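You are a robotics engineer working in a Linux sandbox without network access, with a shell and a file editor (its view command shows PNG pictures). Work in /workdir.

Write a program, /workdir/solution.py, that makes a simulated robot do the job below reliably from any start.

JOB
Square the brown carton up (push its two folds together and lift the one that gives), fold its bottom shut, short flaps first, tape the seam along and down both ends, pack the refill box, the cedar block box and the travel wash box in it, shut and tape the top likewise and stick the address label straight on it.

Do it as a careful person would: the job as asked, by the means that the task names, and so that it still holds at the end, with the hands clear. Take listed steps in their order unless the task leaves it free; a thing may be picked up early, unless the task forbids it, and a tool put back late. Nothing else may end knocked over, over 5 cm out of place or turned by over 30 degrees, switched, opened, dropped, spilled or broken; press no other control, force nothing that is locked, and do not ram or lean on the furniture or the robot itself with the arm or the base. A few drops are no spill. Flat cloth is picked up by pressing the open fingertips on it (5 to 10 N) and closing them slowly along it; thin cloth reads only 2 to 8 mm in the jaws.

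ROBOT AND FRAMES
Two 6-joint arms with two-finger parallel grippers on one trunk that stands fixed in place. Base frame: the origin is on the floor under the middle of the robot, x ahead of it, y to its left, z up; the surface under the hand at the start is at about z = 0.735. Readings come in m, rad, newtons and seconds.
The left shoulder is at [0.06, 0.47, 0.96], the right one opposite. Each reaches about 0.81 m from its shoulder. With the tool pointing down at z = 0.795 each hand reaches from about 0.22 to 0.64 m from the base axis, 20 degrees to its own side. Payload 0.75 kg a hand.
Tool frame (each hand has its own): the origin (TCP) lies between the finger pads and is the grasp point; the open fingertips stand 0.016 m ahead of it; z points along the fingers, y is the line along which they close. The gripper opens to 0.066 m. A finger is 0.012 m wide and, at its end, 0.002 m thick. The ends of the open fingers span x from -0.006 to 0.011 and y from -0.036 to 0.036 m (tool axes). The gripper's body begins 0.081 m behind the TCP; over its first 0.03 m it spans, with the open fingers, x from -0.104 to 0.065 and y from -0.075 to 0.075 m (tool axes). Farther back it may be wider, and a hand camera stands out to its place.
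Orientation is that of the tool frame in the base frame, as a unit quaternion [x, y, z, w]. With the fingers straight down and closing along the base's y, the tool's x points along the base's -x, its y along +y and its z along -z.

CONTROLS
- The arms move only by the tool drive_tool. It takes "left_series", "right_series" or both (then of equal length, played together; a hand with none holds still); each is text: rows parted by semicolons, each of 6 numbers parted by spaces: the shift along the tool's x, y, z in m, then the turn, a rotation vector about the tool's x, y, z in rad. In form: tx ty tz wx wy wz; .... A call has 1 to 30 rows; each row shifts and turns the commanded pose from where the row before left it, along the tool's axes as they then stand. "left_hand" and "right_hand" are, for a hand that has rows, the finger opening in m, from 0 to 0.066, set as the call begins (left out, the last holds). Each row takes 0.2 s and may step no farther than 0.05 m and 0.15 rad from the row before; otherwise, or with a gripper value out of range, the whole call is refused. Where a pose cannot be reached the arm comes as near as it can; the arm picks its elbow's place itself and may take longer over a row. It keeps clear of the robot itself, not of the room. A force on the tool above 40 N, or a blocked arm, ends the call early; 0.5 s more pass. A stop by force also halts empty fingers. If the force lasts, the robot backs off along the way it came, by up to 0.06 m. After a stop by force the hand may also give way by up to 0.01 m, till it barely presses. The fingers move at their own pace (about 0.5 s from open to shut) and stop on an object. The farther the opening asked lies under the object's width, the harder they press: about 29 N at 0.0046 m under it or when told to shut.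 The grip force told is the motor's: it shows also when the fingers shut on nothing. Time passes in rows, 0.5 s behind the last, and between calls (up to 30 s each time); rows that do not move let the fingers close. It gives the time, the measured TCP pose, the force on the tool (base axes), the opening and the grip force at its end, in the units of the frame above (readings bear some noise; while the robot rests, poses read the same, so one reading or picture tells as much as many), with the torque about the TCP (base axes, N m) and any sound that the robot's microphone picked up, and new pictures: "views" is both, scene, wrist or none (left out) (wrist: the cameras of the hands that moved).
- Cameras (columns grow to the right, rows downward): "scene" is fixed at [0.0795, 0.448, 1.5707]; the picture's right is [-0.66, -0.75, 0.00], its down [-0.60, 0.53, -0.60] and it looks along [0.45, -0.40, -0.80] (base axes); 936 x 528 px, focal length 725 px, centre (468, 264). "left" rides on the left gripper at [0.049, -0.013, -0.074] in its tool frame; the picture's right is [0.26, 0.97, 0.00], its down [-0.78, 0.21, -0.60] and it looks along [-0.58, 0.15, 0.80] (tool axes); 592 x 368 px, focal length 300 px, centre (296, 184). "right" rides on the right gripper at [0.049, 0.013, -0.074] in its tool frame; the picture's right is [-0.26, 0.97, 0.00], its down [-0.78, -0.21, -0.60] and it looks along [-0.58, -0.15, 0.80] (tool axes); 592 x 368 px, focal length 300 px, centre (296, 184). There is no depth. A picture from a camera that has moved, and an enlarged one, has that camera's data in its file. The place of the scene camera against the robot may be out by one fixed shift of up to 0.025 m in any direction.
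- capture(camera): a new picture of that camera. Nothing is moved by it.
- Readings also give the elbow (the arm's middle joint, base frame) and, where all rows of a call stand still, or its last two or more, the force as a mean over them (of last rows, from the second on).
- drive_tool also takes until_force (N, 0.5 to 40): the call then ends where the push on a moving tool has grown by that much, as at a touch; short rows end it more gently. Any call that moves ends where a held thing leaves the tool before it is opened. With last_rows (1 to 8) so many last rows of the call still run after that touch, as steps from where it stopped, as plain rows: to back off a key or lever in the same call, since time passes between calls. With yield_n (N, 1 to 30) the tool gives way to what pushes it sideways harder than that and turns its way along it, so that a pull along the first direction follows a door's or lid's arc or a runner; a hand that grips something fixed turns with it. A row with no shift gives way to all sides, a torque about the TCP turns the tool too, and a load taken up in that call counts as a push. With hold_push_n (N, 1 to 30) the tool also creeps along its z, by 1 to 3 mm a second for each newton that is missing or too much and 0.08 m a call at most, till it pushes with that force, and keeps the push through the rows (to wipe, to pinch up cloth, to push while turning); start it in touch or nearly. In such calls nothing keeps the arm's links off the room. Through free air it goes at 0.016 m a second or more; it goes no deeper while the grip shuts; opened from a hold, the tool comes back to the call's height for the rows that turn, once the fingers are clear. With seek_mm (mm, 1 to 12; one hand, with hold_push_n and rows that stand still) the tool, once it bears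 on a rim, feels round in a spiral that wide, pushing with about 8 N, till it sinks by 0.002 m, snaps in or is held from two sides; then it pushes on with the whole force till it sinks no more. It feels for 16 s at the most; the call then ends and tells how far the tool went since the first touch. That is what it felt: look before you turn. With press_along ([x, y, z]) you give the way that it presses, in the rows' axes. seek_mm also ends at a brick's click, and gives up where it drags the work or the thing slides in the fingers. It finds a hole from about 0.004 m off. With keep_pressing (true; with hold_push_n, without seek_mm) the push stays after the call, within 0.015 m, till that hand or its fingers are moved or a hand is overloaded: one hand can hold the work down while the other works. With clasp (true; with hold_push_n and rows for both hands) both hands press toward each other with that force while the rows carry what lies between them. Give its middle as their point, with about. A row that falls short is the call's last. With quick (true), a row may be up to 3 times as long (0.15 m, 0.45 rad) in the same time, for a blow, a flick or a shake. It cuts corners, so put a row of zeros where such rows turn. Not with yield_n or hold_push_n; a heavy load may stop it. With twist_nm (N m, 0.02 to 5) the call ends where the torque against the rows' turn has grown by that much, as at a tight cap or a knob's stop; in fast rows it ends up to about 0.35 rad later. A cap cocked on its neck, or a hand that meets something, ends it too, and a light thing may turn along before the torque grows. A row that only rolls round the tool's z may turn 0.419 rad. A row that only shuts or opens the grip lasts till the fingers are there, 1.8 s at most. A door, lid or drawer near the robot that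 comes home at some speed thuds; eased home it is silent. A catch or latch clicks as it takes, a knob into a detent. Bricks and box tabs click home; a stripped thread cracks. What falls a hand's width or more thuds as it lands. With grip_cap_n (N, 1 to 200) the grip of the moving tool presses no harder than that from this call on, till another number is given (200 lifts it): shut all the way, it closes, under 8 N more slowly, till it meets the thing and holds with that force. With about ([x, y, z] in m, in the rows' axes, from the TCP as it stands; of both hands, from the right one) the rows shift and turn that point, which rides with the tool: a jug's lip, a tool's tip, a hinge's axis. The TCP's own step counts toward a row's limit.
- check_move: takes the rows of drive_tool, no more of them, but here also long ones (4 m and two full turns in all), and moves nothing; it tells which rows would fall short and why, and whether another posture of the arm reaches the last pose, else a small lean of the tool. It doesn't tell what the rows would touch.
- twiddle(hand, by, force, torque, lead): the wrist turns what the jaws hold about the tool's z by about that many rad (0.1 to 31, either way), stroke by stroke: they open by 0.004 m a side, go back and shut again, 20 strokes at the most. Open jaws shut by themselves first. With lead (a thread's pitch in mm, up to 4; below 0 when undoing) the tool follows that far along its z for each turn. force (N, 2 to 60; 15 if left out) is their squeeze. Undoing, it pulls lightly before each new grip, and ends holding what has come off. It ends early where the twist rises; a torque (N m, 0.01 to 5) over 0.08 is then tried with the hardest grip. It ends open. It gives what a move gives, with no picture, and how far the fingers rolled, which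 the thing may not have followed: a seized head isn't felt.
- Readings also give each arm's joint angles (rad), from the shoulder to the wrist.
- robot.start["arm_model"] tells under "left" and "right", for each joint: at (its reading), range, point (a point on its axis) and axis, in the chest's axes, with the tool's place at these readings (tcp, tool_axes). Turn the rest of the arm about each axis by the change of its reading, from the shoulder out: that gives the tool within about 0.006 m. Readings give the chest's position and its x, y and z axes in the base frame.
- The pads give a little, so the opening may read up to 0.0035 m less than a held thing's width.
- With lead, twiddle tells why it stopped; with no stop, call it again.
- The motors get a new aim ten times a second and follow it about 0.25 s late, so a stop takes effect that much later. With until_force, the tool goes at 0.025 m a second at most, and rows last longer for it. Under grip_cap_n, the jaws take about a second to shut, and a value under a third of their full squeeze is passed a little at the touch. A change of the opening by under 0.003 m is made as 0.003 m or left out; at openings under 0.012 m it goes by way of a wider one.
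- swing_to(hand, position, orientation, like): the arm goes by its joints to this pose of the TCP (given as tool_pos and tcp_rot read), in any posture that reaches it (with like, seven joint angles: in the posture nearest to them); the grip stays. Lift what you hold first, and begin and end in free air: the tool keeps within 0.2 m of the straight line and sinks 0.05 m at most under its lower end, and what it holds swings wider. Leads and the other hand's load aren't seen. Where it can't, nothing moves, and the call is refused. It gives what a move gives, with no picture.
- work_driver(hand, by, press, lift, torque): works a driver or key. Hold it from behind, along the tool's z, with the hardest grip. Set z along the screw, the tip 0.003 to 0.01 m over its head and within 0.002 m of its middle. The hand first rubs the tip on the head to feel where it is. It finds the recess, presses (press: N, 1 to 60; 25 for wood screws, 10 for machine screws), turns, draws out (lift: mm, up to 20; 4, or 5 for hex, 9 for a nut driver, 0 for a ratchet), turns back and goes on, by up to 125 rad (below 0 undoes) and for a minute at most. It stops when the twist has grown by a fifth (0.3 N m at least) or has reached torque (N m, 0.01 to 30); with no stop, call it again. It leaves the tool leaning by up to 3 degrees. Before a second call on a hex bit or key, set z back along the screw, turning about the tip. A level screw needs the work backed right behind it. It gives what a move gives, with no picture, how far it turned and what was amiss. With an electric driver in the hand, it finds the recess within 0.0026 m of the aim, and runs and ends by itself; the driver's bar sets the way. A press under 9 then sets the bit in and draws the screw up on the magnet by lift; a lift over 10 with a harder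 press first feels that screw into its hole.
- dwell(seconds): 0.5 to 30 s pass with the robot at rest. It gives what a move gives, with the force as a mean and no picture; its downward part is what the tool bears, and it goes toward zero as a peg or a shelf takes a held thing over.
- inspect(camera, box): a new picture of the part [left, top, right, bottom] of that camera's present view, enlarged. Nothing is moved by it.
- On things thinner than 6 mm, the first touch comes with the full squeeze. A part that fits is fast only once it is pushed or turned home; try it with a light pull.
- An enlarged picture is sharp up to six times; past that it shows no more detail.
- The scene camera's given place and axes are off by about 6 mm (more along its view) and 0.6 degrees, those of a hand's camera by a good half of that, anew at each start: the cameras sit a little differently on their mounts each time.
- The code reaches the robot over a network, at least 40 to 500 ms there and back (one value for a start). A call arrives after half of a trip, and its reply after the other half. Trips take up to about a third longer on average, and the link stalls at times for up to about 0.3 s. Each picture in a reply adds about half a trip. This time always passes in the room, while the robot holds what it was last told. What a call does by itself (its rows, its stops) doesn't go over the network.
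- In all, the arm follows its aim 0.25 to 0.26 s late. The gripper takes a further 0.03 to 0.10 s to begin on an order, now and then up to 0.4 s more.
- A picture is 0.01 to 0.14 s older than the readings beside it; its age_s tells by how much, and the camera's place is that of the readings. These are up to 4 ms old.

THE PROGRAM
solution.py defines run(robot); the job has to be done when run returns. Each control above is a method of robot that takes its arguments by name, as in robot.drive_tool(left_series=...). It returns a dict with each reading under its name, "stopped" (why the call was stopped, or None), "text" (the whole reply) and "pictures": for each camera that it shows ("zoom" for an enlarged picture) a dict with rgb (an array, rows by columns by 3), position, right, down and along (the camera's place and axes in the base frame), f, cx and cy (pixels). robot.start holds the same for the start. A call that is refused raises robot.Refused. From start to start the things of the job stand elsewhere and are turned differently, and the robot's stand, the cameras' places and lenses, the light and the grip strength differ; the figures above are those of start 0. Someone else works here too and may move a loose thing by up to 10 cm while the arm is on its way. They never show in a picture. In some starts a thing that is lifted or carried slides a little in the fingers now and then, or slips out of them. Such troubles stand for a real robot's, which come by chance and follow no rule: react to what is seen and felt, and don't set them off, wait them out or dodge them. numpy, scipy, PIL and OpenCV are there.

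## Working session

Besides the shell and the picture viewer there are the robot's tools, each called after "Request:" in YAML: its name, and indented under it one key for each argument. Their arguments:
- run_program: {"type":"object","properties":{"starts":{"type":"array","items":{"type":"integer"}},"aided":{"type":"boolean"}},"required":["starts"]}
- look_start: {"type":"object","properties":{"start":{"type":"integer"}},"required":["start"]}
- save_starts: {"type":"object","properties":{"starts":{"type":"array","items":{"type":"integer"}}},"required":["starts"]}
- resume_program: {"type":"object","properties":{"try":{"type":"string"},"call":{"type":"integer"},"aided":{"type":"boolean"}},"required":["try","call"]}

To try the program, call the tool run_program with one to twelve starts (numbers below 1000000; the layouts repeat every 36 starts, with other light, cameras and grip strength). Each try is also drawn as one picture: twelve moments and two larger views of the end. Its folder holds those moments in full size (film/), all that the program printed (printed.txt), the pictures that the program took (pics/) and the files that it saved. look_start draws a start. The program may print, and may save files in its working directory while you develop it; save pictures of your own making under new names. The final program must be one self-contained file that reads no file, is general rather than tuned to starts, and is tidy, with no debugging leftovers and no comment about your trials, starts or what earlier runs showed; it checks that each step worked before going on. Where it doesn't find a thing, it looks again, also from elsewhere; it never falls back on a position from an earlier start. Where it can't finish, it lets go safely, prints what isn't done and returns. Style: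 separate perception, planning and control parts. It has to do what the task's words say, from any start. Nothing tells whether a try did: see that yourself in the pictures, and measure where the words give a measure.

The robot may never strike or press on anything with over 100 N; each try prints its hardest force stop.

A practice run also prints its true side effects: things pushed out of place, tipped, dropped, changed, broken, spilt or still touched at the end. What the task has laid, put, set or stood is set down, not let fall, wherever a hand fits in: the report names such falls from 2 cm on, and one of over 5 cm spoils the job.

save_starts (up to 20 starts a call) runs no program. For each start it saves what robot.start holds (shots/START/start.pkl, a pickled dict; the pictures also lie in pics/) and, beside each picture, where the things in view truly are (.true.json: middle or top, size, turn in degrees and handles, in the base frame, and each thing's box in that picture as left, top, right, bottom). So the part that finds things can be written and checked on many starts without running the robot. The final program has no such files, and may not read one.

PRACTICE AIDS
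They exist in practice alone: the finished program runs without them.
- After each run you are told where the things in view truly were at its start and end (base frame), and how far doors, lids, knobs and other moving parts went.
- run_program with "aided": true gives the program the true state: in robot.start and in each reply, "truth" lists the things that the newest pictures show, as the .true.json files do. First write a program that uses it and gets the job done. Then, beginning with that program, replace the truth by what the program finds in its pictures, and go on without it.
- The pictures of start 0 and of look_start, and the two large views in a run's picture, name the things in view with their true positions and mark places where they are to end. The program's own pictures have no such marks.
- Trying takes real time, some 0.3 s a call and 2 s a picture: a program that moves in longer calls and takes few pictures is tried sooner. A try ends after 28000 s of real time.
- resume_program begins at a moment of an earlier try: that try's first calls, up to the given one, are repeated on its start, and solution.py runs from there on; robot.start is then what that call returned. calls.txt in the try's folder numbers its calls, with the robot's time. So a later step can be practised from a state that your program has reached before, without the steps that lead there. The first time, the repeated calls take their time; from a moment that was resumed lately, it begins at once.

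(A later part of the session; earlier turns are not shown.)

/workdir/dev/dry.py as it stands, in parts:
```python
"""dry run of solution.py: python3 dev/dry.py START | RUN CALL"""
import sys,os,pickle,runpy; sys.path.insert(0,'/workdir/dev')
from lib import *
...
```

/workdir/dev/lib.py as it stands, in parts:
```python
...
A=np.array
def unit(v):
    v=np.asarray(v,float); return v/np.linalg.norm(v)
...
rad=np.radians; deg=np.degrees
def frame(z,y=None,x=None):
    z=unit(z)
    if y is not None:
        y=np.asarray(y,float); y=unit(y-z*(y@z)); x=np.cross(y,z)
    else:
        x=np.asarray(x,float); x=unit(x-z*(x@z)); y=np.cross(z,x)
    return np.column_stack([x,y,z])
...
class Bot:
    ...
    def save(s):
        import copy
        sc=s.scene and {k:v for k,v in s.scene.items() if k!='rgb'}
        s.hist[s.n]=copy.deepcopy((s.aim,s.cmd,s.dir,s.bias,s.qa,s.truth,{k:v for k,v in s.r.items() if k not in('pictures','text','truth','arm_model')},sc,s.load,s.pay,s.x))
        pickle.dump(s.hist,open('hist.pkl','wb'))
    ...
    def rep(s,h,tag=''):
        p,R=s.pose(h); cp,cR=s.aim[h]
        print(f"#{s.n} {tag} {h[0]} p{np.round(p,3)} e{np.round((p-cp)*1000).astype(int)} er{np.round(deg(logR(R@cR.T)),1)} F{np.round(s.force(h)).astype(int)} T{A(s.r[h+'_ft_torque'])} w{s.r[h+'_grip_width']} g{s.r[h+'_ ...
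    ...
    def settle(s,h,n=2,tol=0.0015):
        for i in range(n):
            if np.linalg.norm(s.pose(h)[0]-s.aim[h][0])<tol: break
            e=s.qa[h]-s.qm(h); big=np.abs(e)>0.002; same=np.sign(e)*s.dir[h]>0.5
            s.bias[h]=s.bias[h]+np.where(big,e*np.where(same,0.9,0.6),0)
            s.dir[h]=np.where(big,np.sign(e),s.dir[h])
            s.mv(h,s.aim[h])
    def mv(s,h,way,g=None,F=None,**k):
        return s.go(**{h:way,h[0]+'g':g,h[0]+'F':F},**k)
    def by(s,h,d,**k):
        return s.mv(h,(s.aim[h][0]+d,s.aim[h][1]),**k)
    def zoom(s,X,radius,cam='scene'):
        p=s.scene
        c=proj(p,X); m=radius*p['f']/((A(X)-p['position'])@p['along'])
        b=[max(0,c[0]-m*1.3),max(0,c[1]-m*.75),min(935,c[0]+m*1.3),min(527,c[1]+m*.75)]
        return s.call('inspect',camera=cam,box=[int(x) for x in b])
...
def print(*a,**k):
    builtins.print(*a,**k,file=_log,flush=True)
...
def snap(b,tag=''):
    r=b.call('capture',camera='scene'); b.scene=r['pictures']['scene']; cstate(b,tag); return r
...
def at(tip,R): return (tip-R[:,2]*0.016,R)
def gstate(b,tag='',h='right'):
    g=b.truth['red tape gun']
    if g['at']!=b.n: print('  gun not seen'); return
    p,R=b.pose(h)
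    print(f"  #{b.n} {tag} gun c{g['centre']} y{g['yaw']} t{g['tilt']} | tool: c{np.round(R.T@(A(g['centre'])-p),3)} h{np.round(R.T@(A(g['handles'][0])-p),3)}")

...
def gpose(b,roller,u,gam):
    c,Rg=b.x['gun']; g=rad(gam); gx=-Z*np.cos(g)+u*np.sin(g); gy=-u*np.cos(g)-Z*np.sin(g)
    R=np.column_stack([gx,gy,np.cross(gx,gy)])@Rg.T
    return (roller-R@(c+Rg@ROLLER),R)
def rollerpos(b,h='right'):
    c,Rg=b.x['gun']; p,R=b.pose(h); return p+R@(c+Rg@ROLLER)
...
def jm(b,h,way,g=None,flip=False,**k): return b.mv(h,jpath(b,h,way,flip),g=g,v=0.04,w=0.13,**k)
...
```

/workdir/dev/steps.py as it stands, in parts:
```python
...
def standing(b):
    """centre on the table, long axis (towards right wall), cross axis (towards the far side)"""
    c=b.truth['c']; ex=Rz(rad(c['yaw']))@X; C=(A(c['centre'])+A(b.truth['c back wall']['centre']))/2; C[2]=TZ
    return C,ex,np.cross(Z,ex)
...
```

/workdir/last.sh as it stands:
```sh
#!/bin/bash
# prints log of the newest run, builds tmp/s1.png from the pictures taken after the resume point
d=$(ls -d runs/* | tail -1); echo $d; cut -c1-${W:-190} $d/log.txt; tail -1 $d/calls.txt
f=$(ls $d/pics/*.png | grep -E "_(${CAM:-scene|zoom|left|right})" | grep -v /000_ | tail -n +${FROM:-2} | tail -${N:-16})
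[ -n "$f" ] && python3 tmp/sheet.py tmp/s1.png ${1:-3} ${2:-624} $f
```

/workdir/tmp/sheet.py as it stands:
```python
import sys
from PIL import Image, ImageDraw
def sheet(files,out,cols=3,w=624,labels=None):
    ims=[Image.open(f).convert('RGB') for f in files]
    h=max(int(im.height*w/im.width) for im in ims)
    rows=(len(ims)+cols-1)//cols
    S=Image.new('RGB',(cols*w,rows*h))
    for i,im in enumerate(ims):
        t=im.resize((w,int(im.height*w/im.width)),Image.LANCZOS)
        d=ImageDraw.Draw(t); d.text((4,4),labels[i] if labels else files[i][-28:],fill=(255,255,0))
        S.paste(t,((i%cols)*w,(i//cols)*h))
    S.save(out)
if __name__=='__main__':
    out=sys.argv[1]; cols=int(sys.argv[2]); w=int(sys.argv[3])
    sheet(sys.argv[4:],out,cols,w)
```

View /workdir/tmp/s1.png

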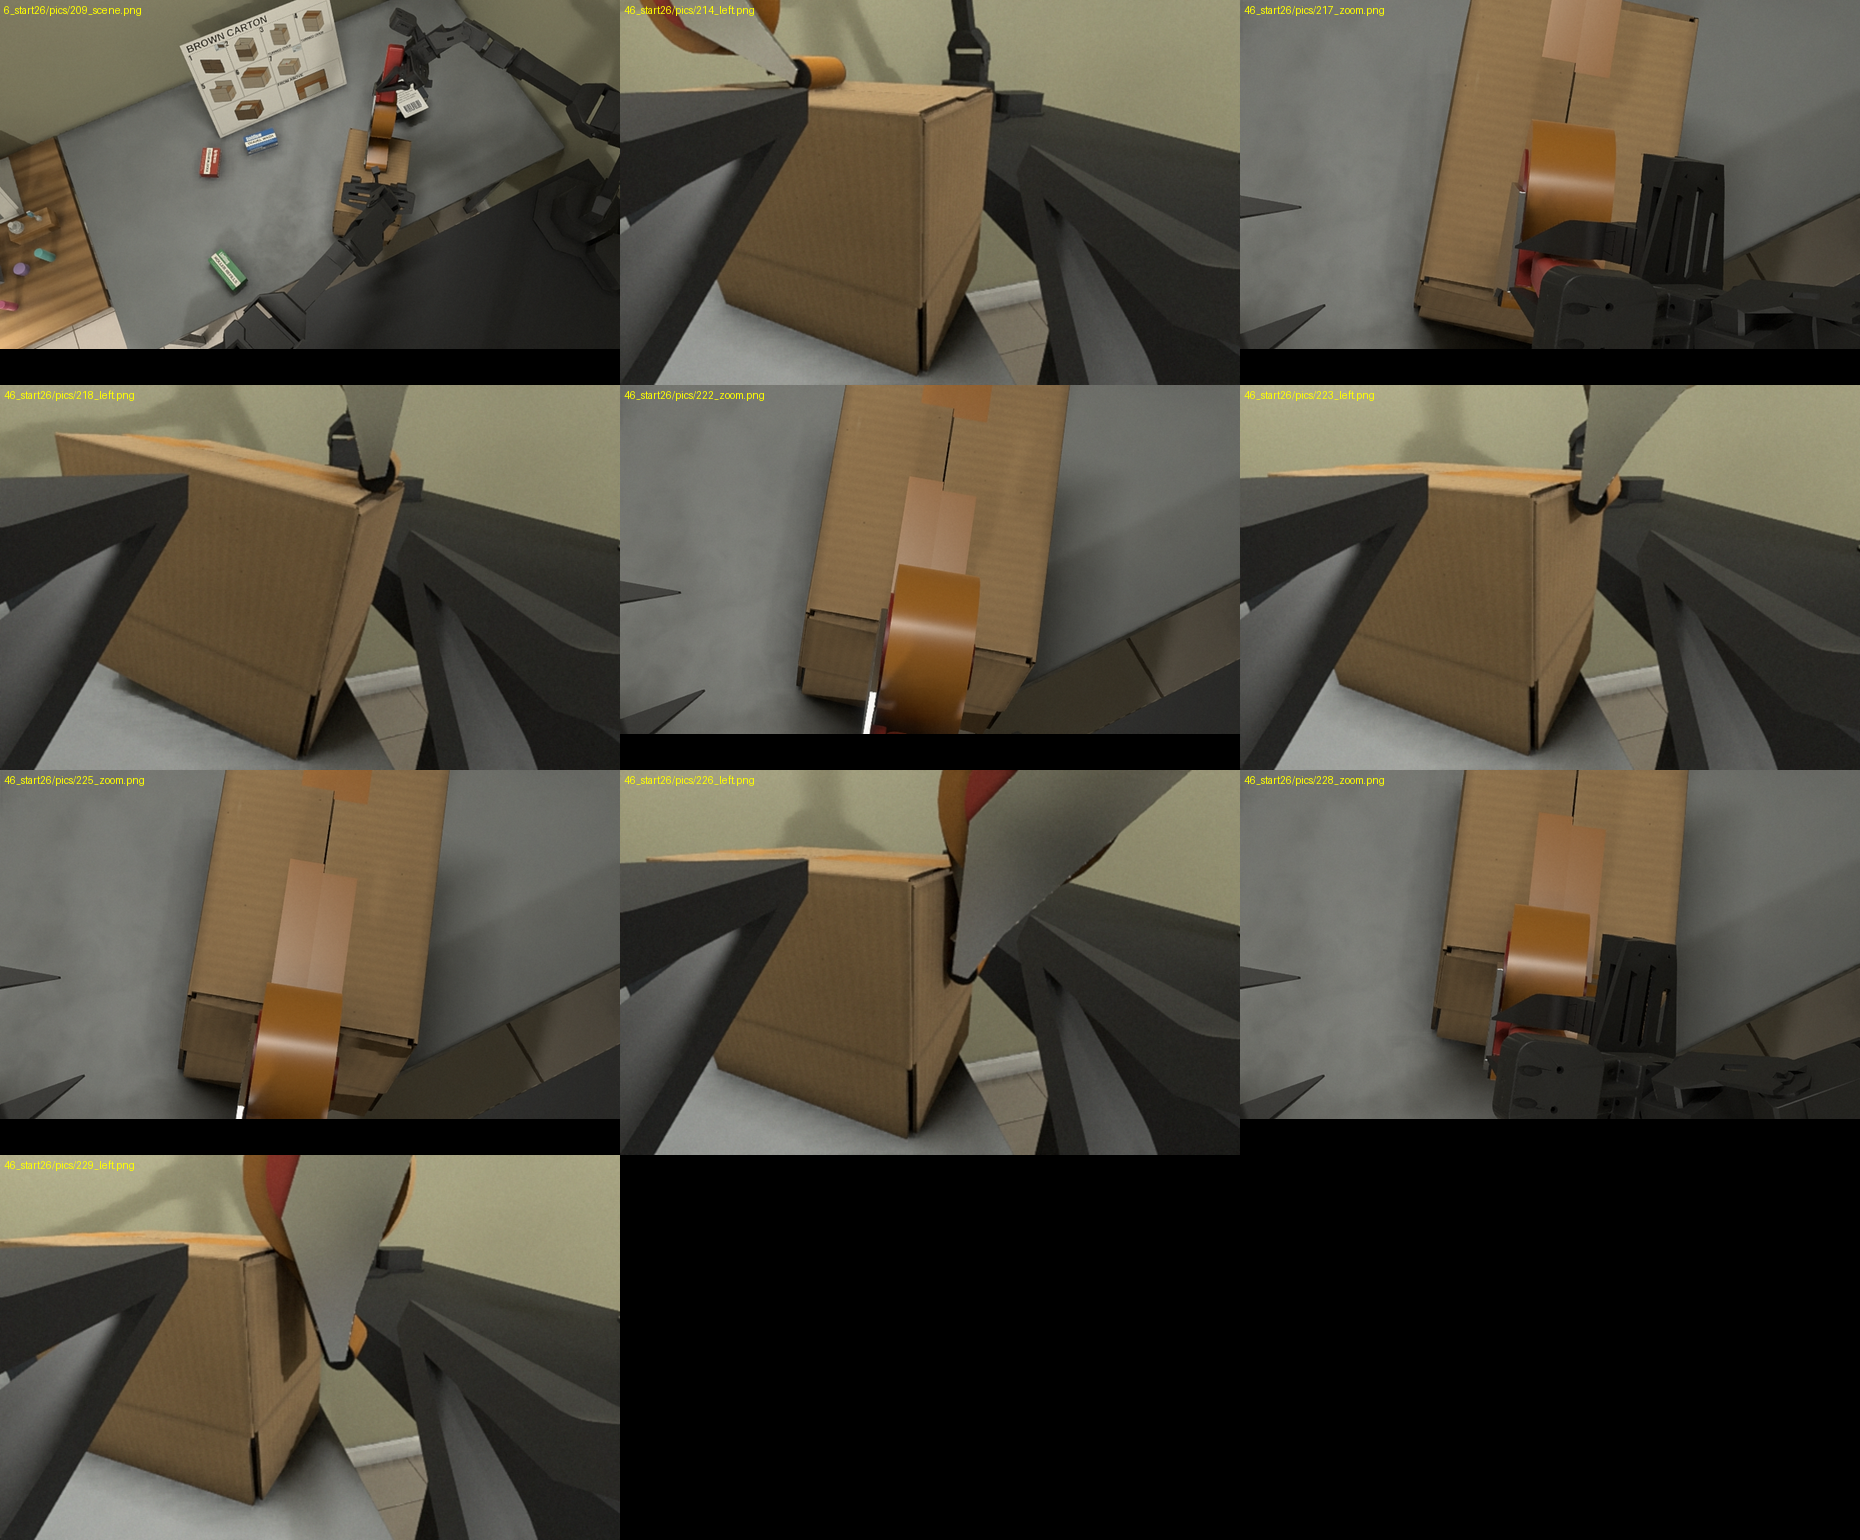

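```bash
cd /workdir && python3 - <<'E'
from PIL import Image
d='runs/046_start26/pics/'
o=Image.new('RGB',(1600,1200))
for i,(f,b) in enumerate((('214_left',(60,0,380,240)),('218_left',(160,0,480,240)),('226_left',(180,20,500,260)),('229_left',(140,20,460,260)))):
    o.paste(Image.open(d+f+'.png').crop(b).resize((800,600),Image.LANCZOS),(i%2*800,i//2*600))
o.save('tmp/s2.png')
E
grep -n "" runs/046_start26/calls.txt | tail -22; cat runs/046_start26/printed.txt | head
```

```text
160:160 220.7 s inspect
161:161 221.1 s capture
162:162 222.8 s drive_tool
163:163 223.1 s capture
164:164 225.3 s drive_tool
165:165 232.1 s drive_tool
166:166 236.3 s drive_tool
167:167 236.5 s capture
168:168 243.4 s drive_tool
169:169 245.9 s drive_tool
170:170 246.1 s inspect
171:171 246.4 s capture
172:172 251.7 s drive_tool
173:173 253.6 s drive_tool
174:174 253.7 s inspect
175:175 254.0 s capture
176:176 256.8 s drive_tool
177:177 257.0 s inspect
178:178 257.3 s capture
179:179 260.9 s drive_tool
180:180 261.1 s inspect
181:181 261.3 s capture
```

View /workdir/tmp/s2.png

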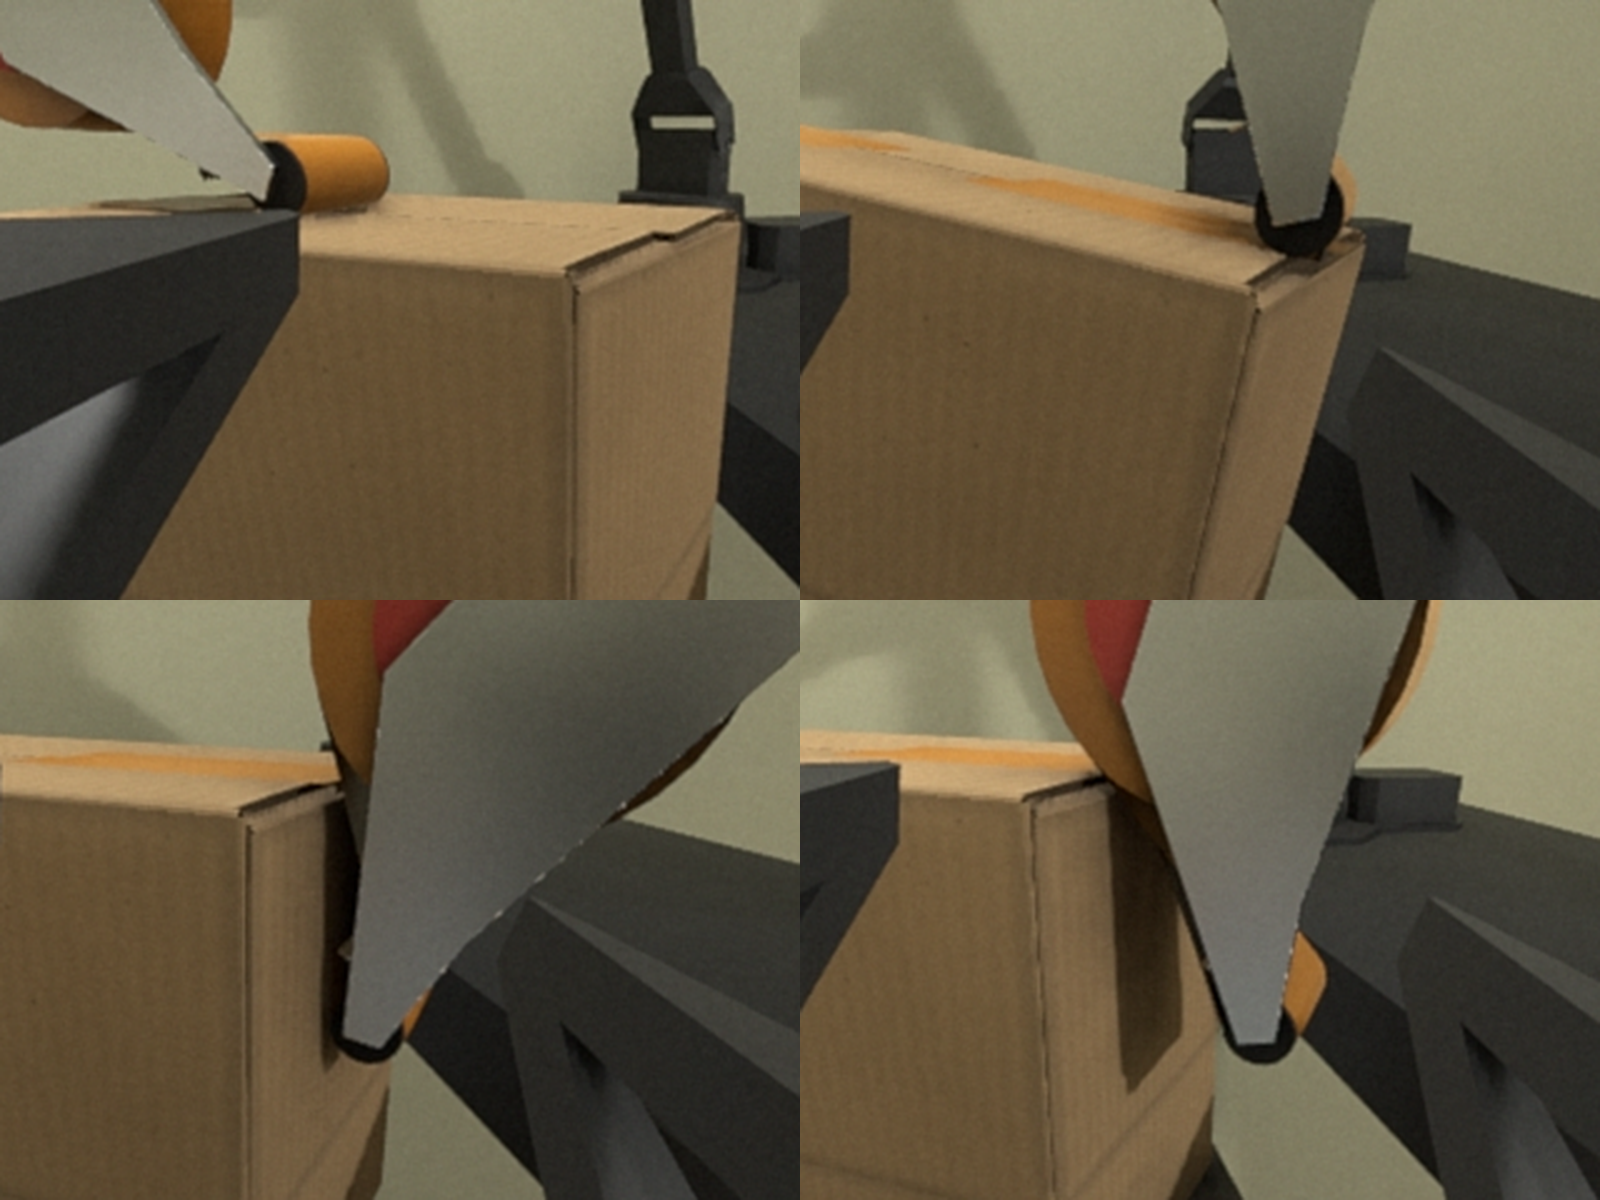

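```bash
cd /workdir
cat > solution.py <<'E'
import sys; sys.path.insert(0,'/workdir/dev')
from lib import *
from steps import *
def run(robot):
    b=Bot(robot,('044_start26',146)); zt=0.2095
    C,ex,ey=standing(b); u=-ex
    G=lambda s,z,g: gpose(b,C+s*ex+(zt+z)*Z,u,g)
    def rp(tag=''):
        b.rep('right',tag); r=rollerpos(b)-C; print('   roller',np.round([r@ex,r@ey,r[2]-zt],4))
    zm=lambda: b.zoom(C+0.11*ex+zt*Z,0.1)
    done=False
    for g,F in ((25,5),(25,8),(35,5),(45,5),(45,8),(55,6)):
        b.mv('right',G(0.135,-0.055,g),v=0.01,w=0.08,F=0*u)
        r=b.mv('right',G(0.125,-0.055,g),v=0.005,F=F*u,hold=3); rp(f'{g} {F}'); t=r['text']
        r=b.mv('right',G(0.125,-0.03,g),v=0.005); rp(); t+=r['text']
        if 'rip' in t.replace('grip',''): print(r.keys()); break
    b.mv('right',G(0.125,-0.005,g),v=0.005); rp(); zm()
    b.mv('right',G(0.122,0.025,g),v=0.006,F=0*u); rp(); zm(); snap(b)
    b.mv('right',G(0.122,0.05,15),v=0.006,F=0*u); rp(); zm()
E
python3 dev/dry.py 044_start26 146
```

```text
Traceback (most recent call last):
  File "/workdir/dev/dry.py", line 44, in <module>
    runpy.run_path('/workdir/solution.py')['run'](Dry(sys.argv[1:])); sys.stdout.write('dry ok\n')
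    ~~~~~~~~~~~~~~~~~~~~~~~~~~~~~~~~~~~~~~~~~~~~~^^^^^^^^^^^^^^^^^^^
  File "/workdir/solution.py", line 17, in run
    b.mv('right',G(0.125,-0.005,g),v=0.005); rp(); zm()
    ~~~~^^^^^^^^^^^^^^^^^^^^^^^^^^^^^^^^^^^
  File "/workdir/dev/lib.py", line 171, in mv
    return s.go(**{h:way,h[0]+'g':g,h[0]+'F':F},**k)
           ~~~~^^^^^^^^^^^^^^^^^^^^^^^^^^^^^^^^^^^^^
  File "/workdir/dev/lib.py", line 135, in go
    q=ikn(h,p,R,q0)
  File "/workdir/dev/lib.py", line 64, in ikn
    if q is None: raise ValueError(f'unreachable {h} {p}')
                  ^^^^^^^^^^^^^^^^^^^^^^^^^^^^^^^^^^^^^^^^
ValueError: unreachable right [ 0.6233 -0.2076  1.017 ]
```

```bash
cd /workdir && sed -i 's/,(55,6))/)/; s/G(0.125,-0.005,g)/G(0.125,-0.005,min(g,40))/; s/G(0.122,0.025,g)/G(0.122,0.025,min(g,30))/' solution.py && python3 dev/dry.py 044_start26 146
```

```text
dry ok
```

Request:
resume_program:
  try: "044_start26"
  call: 146
  aided: true

```text
start 26: the program ran to its end; ended at 218 s after 10 calls; force stops 0; side effects: parcel back bottom is still touched; parcel front bottom is still touched; parcel gun is still touched; picture: runs/047_start26/film.png
truly, at the start (base frame, m): brown carton middle [0.435, 0.12, 0.737], turned -90.0 degrees; refill box middle [0.344, 0.383, 0.755], turned -164.0 degrees; brown carton inside top [0.375, 0.12, 0.813], turned -90.0 degrees; cedar block box middle [0.652, 0.31, 0.75], turned 152.0 degrees; travel wash box middle [0.649, 0.154, 0.752], turned -96.0 degrees; address label middle [0.565, -0.275, 0.81], turned -90.0 degrees; brown carton back bottom flap middle [0.331, -0.03, 0.746], turned to 0.0 degrees (shut 90.0, open 0.0); brown carton back wall middle [0.435, -0.03, 0.746], turned to 178.0 degrees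 (shut 90.0, open 0.0); brown carton front bottom flap middle [0.331, 0.12, 0.737], turned to 0.0 degrees (shut 90.0, open 0.0); brown carton left bottom flap middle [0.335, 0.155, 0.743], turned to 0.0 degrees (shut 90.0, open 0.0); brown carton back top flap middle [0.539, -0.03, 0.746], turned to 0.0 degrees (shut 90.0, open 0.0); brown carton left wall middle [0.435, 0.155, 0.743], turned to 2.0 degrees (shut 90.0, open 0.0); red tape gun middle [0.383, -0.316, 0.764], turned -70.0 degrees; brown carton left top flap middle [0.535, 0.155, 0.743], turned to 0.0 degrees (shut 90.0, open 0.0); brown carton front top flap middle [0.539, 0.12, 0.737], turned to 0.0 degrees (shut 90.0, open 0.0); label feeder middle [0.591, -0.275, 0.772], turned -90.0 degrees
truly, at the end (base frame, m): brown carton middle [0.315, -0.101, 0.876], turned -36.0 degrees; refill box middle [0.344, 0.383, 0.755], turned -164.0 degrees; brown carton inside top [0.36, -0.039, 0.936], turned -36.0 degrees; cedar block box middle [0.652, 0.31, 0.75], turned 152.0 degrees; travel wash box middle [0.649, 0.154, 0.752], turned -96.0 degrees; address label middle [0.565, -0.275, 0.81], turned -90.0 degrees; brown carton back bottom flap middle [0.388, -0.011, 0.943], turned to 88.7 degrees (shut 90.0, open 0.0); brown carton front bottom flap middle [0.337, -0.07, 0.942], turned to 90.4 degrees (shut 90.0, open 0.0); brown carton left bottom flap middle [0.302, 0.001, 0.937], turned to 91.9 degrees (shut 90.0, open 0.0); red tape gun middle [0.535, -0.165, 1.111], turned 148.0 degrees; brown carton right bottom flap middle [0.423, -0.083, 0.938], turned to 90.9 degrees (shut 90.0, open 0.0); brown carton back wall middle [0.41, 0.02, 0.876], turned to 92.6 degrees (shut 90.0, open 0.0); brown carton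 left wall middle [0.272, 0.025, 0.876], turned to 87.4 degrees (shut 90.0, open 0.0); brown carton right wall middle [0.453, -0.106, 0.876], turned to 87.4 degrees (shut 90.0, open 0.0); brown carton left top flap middle [0.272, 0.025, 0.777], turned to 0.0 degrees (shut 90.0, open 0.0); brown carton right top flap middle [0.453, -0.106, 0.777], turned to -0.0 degrees (shut 90.0, open 0.0)
truly, parts that move: brown carton back bottom flap turns from 90 (shut) to 0 (open) degrees: 0 at the start, 0 to 88.7 on the way, 88.7 at the end; brown carton back wall turns from 90 (shut) to 0 (open) degrees: 178 at the start, 92.6 to 178 on the way, 92.6 at the end; brown carton front bottom flap turns from 90 (shut) to 0 (open) degrees: 0 at the start, 0 to 90.4 on the way, 90.4 at the end; brown carton left bottom flap turns from 90 (shut) to 0 (open) degrees: 0 at the start, 0 to 91.9 on the way, 91.9 at the end; brown carton back top flap turns from 90 (shut) to 0 (open) degrees: 0 at the start, 0 to 0 on the way, 0 at the end; brown carton left wall turns from 90 (shut) to 0 (open) degrees: 2 at the start, 2 to 87.4 on the way, 87.4 at the end; brown carton left top flap turns from 90 (shut) to 0 (open) degrees: 0 at the start, 0 to 0 on the way, 0 at the end; brown carton front top flap turns from 90 (shut) to 0 (open) degrees: 0 at the start, -0.8 to 0 on the way, -0.8 at the end
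```

```bash
cd /workdir && ./last.sh 2 620
```

```text
runs/047_start26
   !! 148 heard: rip
#148 25 5 r p[ 0.566 -0.16   1.053] e[-2  7 -5] er[-0.3  1.   0.6] F[12  1 -2] T[-0.3  -0.42  0.1 ] w0.0217 g25 
   roller [ 0.1173  0.001  -0.0581]
#149  r p[ 0.564 -0.158  1.077] e[-4  9 -5] er[0.  1.7 0.3] F[-5 -5 -7] T[-0.16 -0.48  0.05] w0.0218 g25 
   roller [ 0.1129  0.0015 -0.0322]
dict_keys(['stopped', 'text', 'time', 'left_tool_pos', 'left_tcp_rot', 'left_wrist_force', 'left_ft_torque', 'left_grip_width', 'left_grasp_force', 'left_joint angles', 'left_elbow', 'right_
#150  r p[ 0.563 -0.158  1.106] e[-5  9 -1] er[0.1 1.4 0.5] F[-10  -6  -8] T[-0.12 -0.46  0.05] w0.0218 g26 
   roller [ 0.1123  0.0014 -0.0039]
#152  r p[ 0.566 -0.161  1.136] e[ 1  4 -1] er[-0.2  0.2  0.4] F[-11  -4 -10] T[ 0.11 -0.16  0.06] w0.0218 g25 
   roller [0.1201 0.0021 0.0237]
  #154  C[0.315, -0.101, 0.876] y-36.0 t90 bbf=88.7 bw=92.6 fbf=90.4 ftf=-0.8 lbf=91.9 lw=87.4 rbf=90.9 rw=87.4
   !! 155 heard: snap
#155  r p[ 0.545 -0.15   1.173] e[ 4 -2 -7] er[-0.3  0.7 -0.5] F[ 0  0 -7] T[ 0.1  -0.08  0.03] w0.0218 g25 
   roller [ 0.1255 -0.0005  0.0435]
156 217.8 s inspect
```

View /workdir/tmp/s1.png

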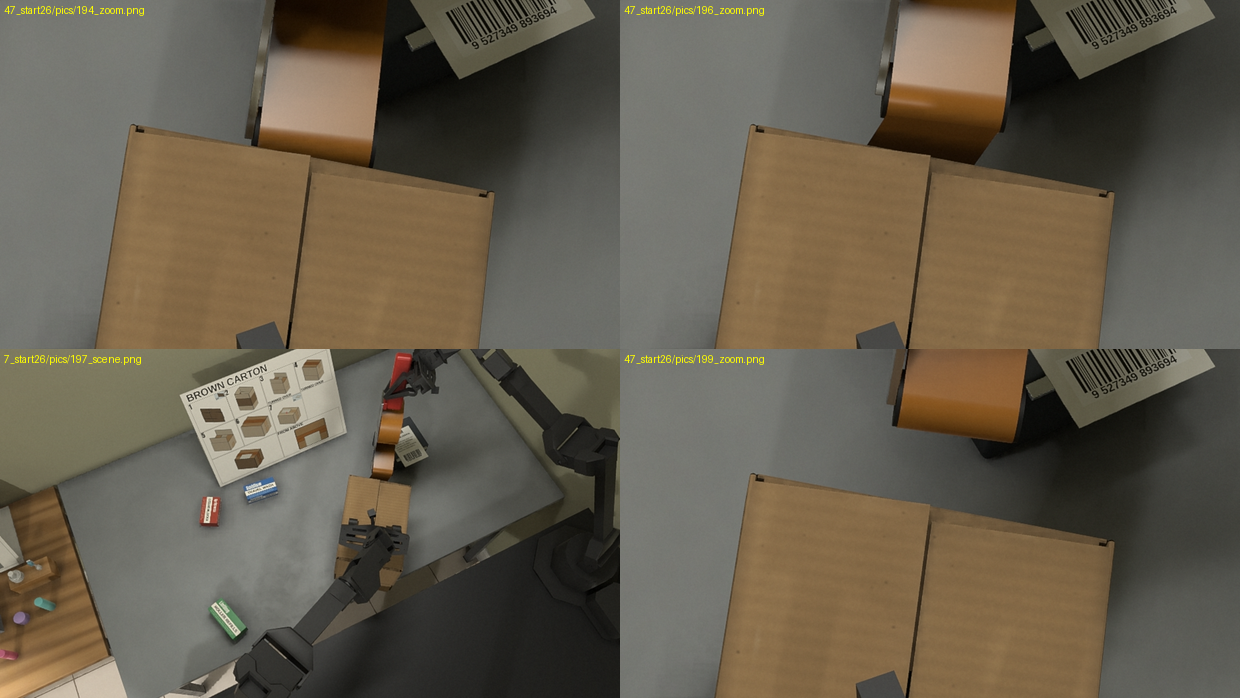

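```bash
cd /workdir
cat >> dev/steps.py <<'E'
def side_hold(C,ex,z,s=0.02,y=0.058,th=45):
    ey=np.cross(Z,ex); return at(C+s*ex+y*ey+z*Z,frame(-ey*np.sin(rad(th))-Z*np.cos(rad(th)),x=Z))
def tape(b,C,ex,zt,g0=20):
    u=-ex; ey=np.cross(Z,ex)
    G=lambda s,z,g: gpose(b,C+s*ex+(zt+z)*Z,u,g)
    def rp(tag=''):
        b.rep('right',tag); r=rollerpos(b)-C; print('   roller',np.round([r@ex,r@ey,r[2]-zt],4))
    b.mv('right',G(0.14,-0.058,g0),v=0.015)
    b.mv('right',G(0.125,-0.058,g0),v=0.005,F=6*u,hold=3); rp('wall')
    b.mv('right',G(0.125,-0.004,g0),v=0.008); rp()
    b.mv('right',G(0.122,0.017,g0),v=0.006,F=0*u)
    b.mv('right',[G(0.106,0.017,g0),G(0.106,0.011,g0)],v=0.005); rp('over')
    b.mv('right',G(0.104,0.011,g0),v=0.005,F=-7*Z+1*u,hold=2); rp('down')
    b.mv('right',G(0.045,0.011,10),v=0.008,w=0.05,F=-7*Z+2*u); rp(); gstate(b)
    b.by('left',0.03*Z-0.03*ex,F=0*Z,v=0.015); snap(b)
    jm(b,'left',[side_hold(C,ex,zt+0.04,-0.05,0.09),side_hold(C,ex,zt+0.02)]); b.settle('left')
    b.mv('left',side_hold(C,ex,zt+0.004),v=0.01); b.mv('left',side_hold(C,ex,zt+0.004),F=-15*Z,hold=2); b.rep('left'); snap(b)
    b.mv('right',[G(-0.02,0.011,-15),G(-0.108,0.011,-45)],v=0.008,w=0.05); rp('end'); snap(b); gstate(b)
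    b.mv('right',G(-0.11,0.013,-48),v=0.006,F=0*u,hold=1)
    b.mv('right',[G(-0.132,0.013,-48),G(-0.132,-0.008,-48)],v=0.006); rp('over')
    b.mv('right',G(-0.125,-0.008,-48),v=0.005,F=6*ex,hold=2); rp('wall')
    b.mv('right',G(-0.125,-0.062,-48),v=0.008); rp(); snap(b); gstate(b)
    b.mv('right',G(-0.135,-0.062,-48),v=0.008,F=0*u); 
    b.mv('right',G(-0.18,-0.05,-30),v=0.012); rp('cut')
    b.mv('right',G(-0.17,0.05,-10),v=0.02); snap(b)
E
cat > solution.py <<'E'
import sys; sys.path.insert(0,'/workdir/dev')
from lib import *
from steps import *
def run(robot):
    b=Bot(robot,('044_start26',146)); zt=0.2095
    C,ex,ey=standing(b)
    tape(b,C,ex,zt)
    b.zoom(C+zt*Z,0.2)
E
python3 dev/dry.py 044_start26 146
```

```text
Traceback (most recent call last):
  File "/workdir/dev/dry.py", line 44, in <module>
    runpy.run_path('/workdir/solution.py')['run'](Dry(sys.argv[1:])); sys.stdout.write('dry ok\n')
    ~~~~~~~~~~~~~~~~~~~~~~~~~~~~~~~~~~~~~~~~~~~~~^^^^^^^^^^^^^^^^^^^
  File "/workdir/solution.py", line 7, in run
    tape(b,C,ex,zt)
    ~~~~^^^^^^^^^^^
  File "/workdir/dev/steps.py", line 115, in tape
    b.mv('right',[G(-0.132,0.013,-48),G(-0.132,-0.008,-48)],v=0.006); rp('over')
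    ~~~~^^^^^^^^^^^^^^^^^^^^^^^^^^^^^^^^^^^^^^^^^^^^^^^^^^^^^^^^^^^^
  File "/workdir/dev/lib.py", line 171, in mv
    return s.go(**{h:way,h[0]+'g':g,h[0]+'F':F},**k)
           ~~~~^^^^^^^^^^^^^^^^^^^^^^^^^^^^^^^^^^^^^
  File "/workdir/dev/lib.py", line 135, in go
    q=ikn(h,p,R,q0)
  File "/workdir/dev/lib.py", line 64, in ikn
    if q is None: raise ValueError(f'unreachable {h} {p}')
                  ^^^^^^^^^^^^^^^^^^^^^^^^^^^^^^^^^^^^^^^^
ValueError: unreachable right [0.1728 0.1198 1.1173]
```

```bash
cd /workdir && python3 - <<'E'
s=open('dev/steps.py').read()
s=s.replace("G(-0.108,0.011,-45)","G(-0.108,0.011,-40)").replace("G(-0.11,0.013,-48)","G(-0.11,0.013,-40)").replace("[G(-0.132,0.013,-48),G(-0.132,-0.008,-48)]","[G(-0.130,0.013,-40),G(-0.130,-0.008,-45)]").replace("G(-0.125,-0.008,-48)","G(-0.125,-0.008,-45)").replace("G(-0.18,-0.05,-30)","G(-0.18,-0.05,-25)").replace("G(-0.17,0.05,-10)","G(-0.16,0.04,-10)")
open('dev/steps.py','w').write(s)
E
python3 dev/dry.py 044_start26 146
```

```text
dry ok
```

Request:
resume_program:
  try: "044_start26"
  call: 146
  aided: true

```text
start 26: the program ran to its end; ended at 264 s after 29 calls; force stops 0; side effects: parcel is still touched; parcel left is still touched; parcel back bottom is still touched; parcel gun is still touched; picture: runs/048_start26/film.png
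truly, at the start (base frame, m): brown carton middle [0.435, 0.12, 0.737], turned -90.0 degrees; refill box middle [0.344, 0.383, 0.755], turned -164.0 degrees; brown carton inside top [0.375, 0.12, 0.813], turned -90.0 degrees; cedar block box middle [0.652, 0.31, 0.75], turned 152.0 degrees; travel wash box middle [0.649, 0.154, 0.752], turned -96.0 degrees; address label middle [0.565, -0.275, 0.81], turned -90.0 degrees; brown carton back bottom flap middle [0.331, -0.03, 0.746], turned to 0.0 degrees (shut 90.0, open 0.0); brown carton back wall middle [0.435, -0.03, 0.746], turned to 178.0 degrees (shut 90.0, open 0.0); brown carton front bottom flap middle [0.331, 0.12, 0.737], turned to 0.0 degrees (shut 90.0, open 0.0); brown carton left bottom flap middle [0.335, 0.155, 0.743], turned to 0.0 degrees (shut 90.0, open 0.0); brown carton back top flap middle [0.539, -0.03, 0.746], turned to 0.0 degrees (shut 90.0, open 0.0); brown carton left wall middle [0.435, 0.155, 0.743], turned to 2.0 degrees (shut 90.0, open 0.0); red tape gun middle [0.383, -0.316, 0.764], turned -70.0 degrees; brown carton left top flap middle [0.535, 0.155, 0.743], turned to 0.0 degrees (shut 90.0, open 0.0); brown carton front top flap middle [0.539, 0.12, 0.737], turned to 0.0 degrees (shut 90.0, open 0.0); label feeder middle [0.591, -0.275, 0.772], turned -90.0 degrees
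truly, at the end (base frame, m): brown carton middle [0.261, -0.039, 0.876], turned -38.0 degrees; refill box middle [0.344, 0.383, 0.755], turned -164.0 degrees; brown carton inside top [0.308, 0.021, 0.937], turned -38.0 degrees; cedar block box middle [0.652, 0.31, 0.75], turned 152.0 degrees; travel wash box middle [0.649, 0.154, 0.752], turned -96.0 degrees; address label middle [0.565, -0.275, 0.81], turned -90.0 degrees; brown carton right bottom flap middle [0.363, -0.024, 0.938], turned to 90.9 degrees (shut 90.0, open 0.0); red tape gun middle [0.242, 0.044, 1.13], turned -31.0 degrees; brown carton back bottom flap middle [0.328, 0.057, 0.955], turned to 72.5 degrees (shut 90.0, open 0.0); brown carton right wall middle [0.394, -0.046, 0.877], turned to 92.4 degrees (shut 90.0, open 0.0); brown carton back wall middle [0.351, 0.086, 0.878], turned to 87.6 degrees (shut 90.0, open 0.0); brown carton front bottom flap middle [0.269, -0.029, 0.978], turned to 20.7 degrees (shut 90.0, open 0.0); brown carton left bottom flap middle [0.249, 0.07, 0.935], turned to 95.0 degrees (shut 90.0, open 0.0); brown carton right top flap middle [0.394, -0.045, 0.777], turned to 0.0 degrees (shut 90.0, open 0.0); brown carton left wall middle [0.218, 0.093, 0.877], turned to 92.4 degrees (shut 90.0, open 0.0); brown carton left top flap middle [0.219, 0.093, 0.777], turned to -0.0 degrees (shut 90.0, open 0.0)
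truly, parts that move: brown carton back bottom flap turns from 90 (shut) to 0 (open) degrees: 0 at the start, 0 to 90.5 on the way, 72.5 at the end; brown carton back wall turns from 90 (shut) to 0 (open) degrees: 178 at the start, 87.6 to 178 on the way, 87.6 at the end; brown carton front bottom flap turns from 90 (shut) to 0 (open) degrees: 0 at the start, 0 to 90.4 on the way, 20.7 at the end; brown carton left bottom flap turns from 90 (shut) to 0 (open) degrees: 0 at the start, 0 to 100.7 on the way, 95 at the end; brown carton back top flap turns from 90 (shut) to 0 (open) degrees: 0 at the start, 0 to 0 on the way, 0 at the end; brown carton left wall turns from 90 (shut) to 0 (open) degrees: 2 at the start, 2 to 92.4 on the way, 92.4 at the end; brown carton left top flap turns from 90 (shut) to 0 (open) degrees: 0 at the start, 0 to 0 on the way, -0 at the end; brown carton front top flap turns from 90 (shut) to 0 (open) degrees: 0 at the start, 0 to 0 on the way, 0 at the end
```

```bash
cd /workdir && ./last.sh 3 620
```

```text
runs/048_start26
#148 wall r p[ 0.552 -0.148  1.06 ] e[-4 10 -4] er[0.  1.7 0.2] F[12  1 -2] T[-0.31 -0.49  0.09] w0.0218 g25 
   roller [ 0.1114  0.0026 -0.0592]
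#149  r p[ 0.55  -0.147  1.115] e[-6 12 -3] er[0.3 1.7 0.2] F[-6 -6 -9] T[-0.18 -0.54  0.06] w0.0221 g25 
   roller [ 0.1087  0.0031 -0.004 ]
#151 over r p[ 0.545 -0.146  1.128] e[ 5  2 -5] er[-0.3  0.2 -0.1] F[12  5  0] T[-0.05  0.02  0.03] w0.0221 g25 
   roller [0.1089 0.003  0.0065]
#152 down r p[ 0.542 -0.145  1.12 ] e[  3   1 -13] er[-1.5  0.4  0.6] F[ 6  3 -1] T[ 0.11 -0.08 -0.06] w0.0221 g25 
   roller [ 0.1081 -0.0031 -0.0023]
   !! 153 heard: rip
#153  r p[ 0.484 -0.107  1.132] e[ 19 -14 -16] er[-3.1 -1.1 -0.6] F[14  1  0] T[-0.48 -0.89  0.35] w0.0263 g25 
   roller [ 0.0774 -0.0061 -0.0068]
  #153  gun c[0.49, -0.136, 1.077] y-84.0 t81 | tool: c[ 0.048 -0.029  0.027] h[-0.014  0.011 -0.034]
  #155  C[0.261, -0.059, 0.877] y-38.0 t90 bbf=55.2 bw=92.2 fbf=54.1 lbf=91.9 lw=87.8 rbf=90.8 rw=87.8
#161  l p[0.418 0.003 0.964] e[-2 -1  5] er[-0.3 -0.1 -0. ] F[ 1 -3  9] T[0.07 0.29 0.03] w0.0655 g0 
  #162  C[0.259, -0.057, 0.876] y-40.0 t90 bbf=75.0 bw=89.6 fbf=53.2 lbf=91.8 lw=90.4 rbf=90.7 rw=90.4
STOP stopped in row 10 (right hand): the arm was blocked; the commanded pose is now the measured one
#164 end r p[0.303 0.053 1.124] e[0 0 0] er[-3.4 -1.5 -7.2] F[ 3 10  4] T[-0.4  -0.22  0.05] w0.0208 g25 STOP
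   roller [-0.0003  0.0047  0.0061]
  #165  C[0.261, -0.051, 0.876] y-39.0 t90 bbf=90.5 bw=90.4 fbf=31.4 lbf=92.4 lw=89.6 rbf=94.7 rw=89.6
  #165  gun c[0.325, 0.002, 1.086] y-49.0 t78 | tool: c[ 0.058 -0.013  0.032] h[-0.005  0.01  -0.036]
   !! 166 heard: snap
#167 over r p[0.159 0.123 1.119] e[-13   3  16] er[ 2.1 -2.   1.2] F[-2 11  8] T[-0.41 -0.25  0.19] w0.0198 g24 
   roller [-0.1411  0.0049  0.0085]
#168 wall r p[0.18  0.115 1.117] e[ 4 -2 14] er[ 0.3 -2.  -0.4] F[ 0 -6 -4] T[0.2  0.23 0.04] w0.0196 g25 
   roller [-0.1162  0.0035  0.0091]
#169  r p[0.17  0.125 1.086] e[ 0  3 44] er[ 0.9 -5.3  2.4] F[-2  9 16] T[-1.29 -0.6   0.39] w0.0244 g25 
   roller [-0.1159  0.0181 -0.0099]
  #170  C[0.261, -0.038, 0.876] y-38.0 t90 bbf=72.1 bw=87.8 fbf=25.4 lbf=92.0 lw=92.2 rbf=90.9 rw=92.2
  #170  gun c[0.207, 0.076, 1.068] y-36.0 t79 | tool: c[ 0.053 -0.022  0.028] h[-0.007  0.012 -0.037]
#172 cut r p[0.192 0.109 1.123] e[ 8 -3 32] er[ 2.4 -3.7 -0.2] F[3 9 9] T[-0.81 -0.82  0.26] w0.0273 g25 
   roller [-0.1663  0.0166 -0.0175]
  #174  C[0.261, -0.039, 0.876] y-38.0 t90 bbf=72.5 bw=87.6 fbf=20.7 lbf=95.0 lw=92.4 rbf=90.9 rw=92.4
175 264.2 s inspect
```

View /workdir/tmp/s1.png

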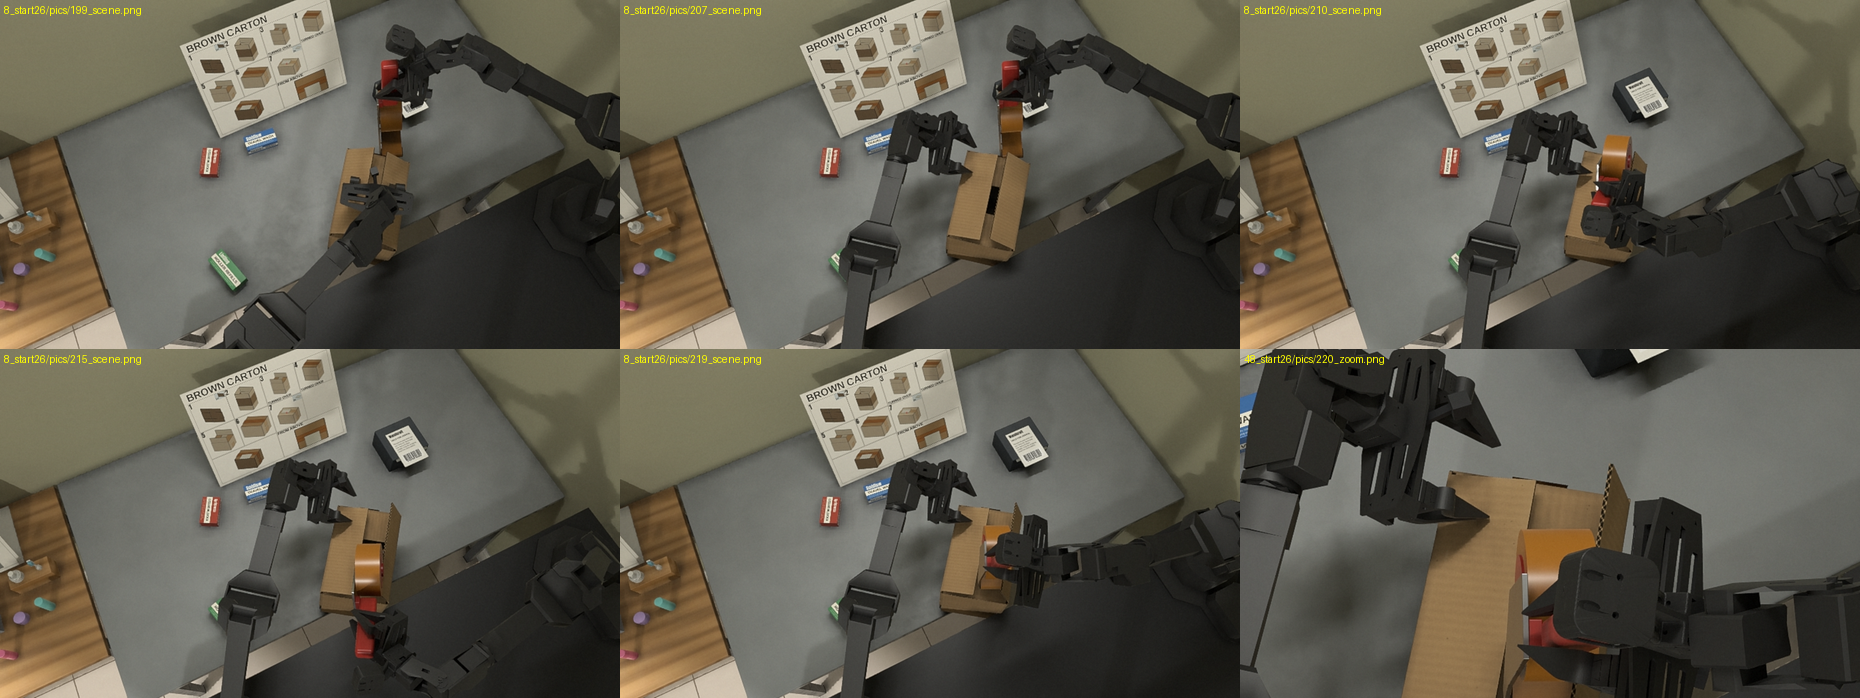

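```bash
cd /workdir && cat >> dev/lib.py <<'E'
def gtrue(b,C,ex,zt):
    g=b.truth['red tape gun']; u=-ex; ey=np.cross(Z,ex); d=A(g['centre'])-A(g['handles'][0])
    ga=np.arctan2(d@u,-d[2])+np.arctan2(0.017,0.0935); ro=np.arcsin(d@ey/0.0935)
    gx=unit((-Z*np.cos(ga)+u*np.sin(ga))*np.cos(ro)+ey*np.sin(ro)); gy=-u*np.cos(ga)-Z*np.sin(ga)
    r=A(g['centre'])+0.1415*gx-0.051*gy-C
    return f"true gam {deg(ga):.1f} roll {deg(ro):.1f} roller {np.round([r@ex,r@ey,r[2]-zt],4)} seen {g['at']==b.n}"
E
cat > solution.py <<'E'
import sys; sys.path.insert(0,'/workdir/dev')
from lib import *
from steps import *
def run(robot):
    b=Bot(robot,('044_start26',146)); zt=0.2095
    C,ex,ey=standing(b); u=-ex
    G=lambda s,z,g: gpose(b,C+s*ex+(zt+z)*Z,u,g)
    def rp(tag=''):
        b.zoom(C+0.2*ex+(zt+0.1)*Z,0.2); r=rollerpos(b)-C; print(tag,'w',b.r['right_grip_width'],'est',np.round([r@ex,r@ey,r[2]-zt],4),gtrue(b,C,ex,zt))
    for g in (45,35,30,25,20):
        b.mv('right',G(0.14,-0.055,g),v=0.01,w=0.08,F=0*u)
        b.mv('right',G(0.128,-0.055,g),v=0.005); rp(f'g{g} free')
        for F in (0,1,2,3,4,5,6):
            r=b.mv('right',G(0.125,-0.055,g),v=0.005,F=F*u,hold=1)
            if 'rip' in str(r.get('heard')): break
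        rp(f'g{g} F{F} {r.get("heard")}')
        b.mv('right',G(0.14,-0.055,g),v=0.01,F=0*u); b.mv('right',G(0.175,-0.055,25),v=0.01)
E
python3 dev/dry.py 044_start26 146
```

```text
dry ok
```

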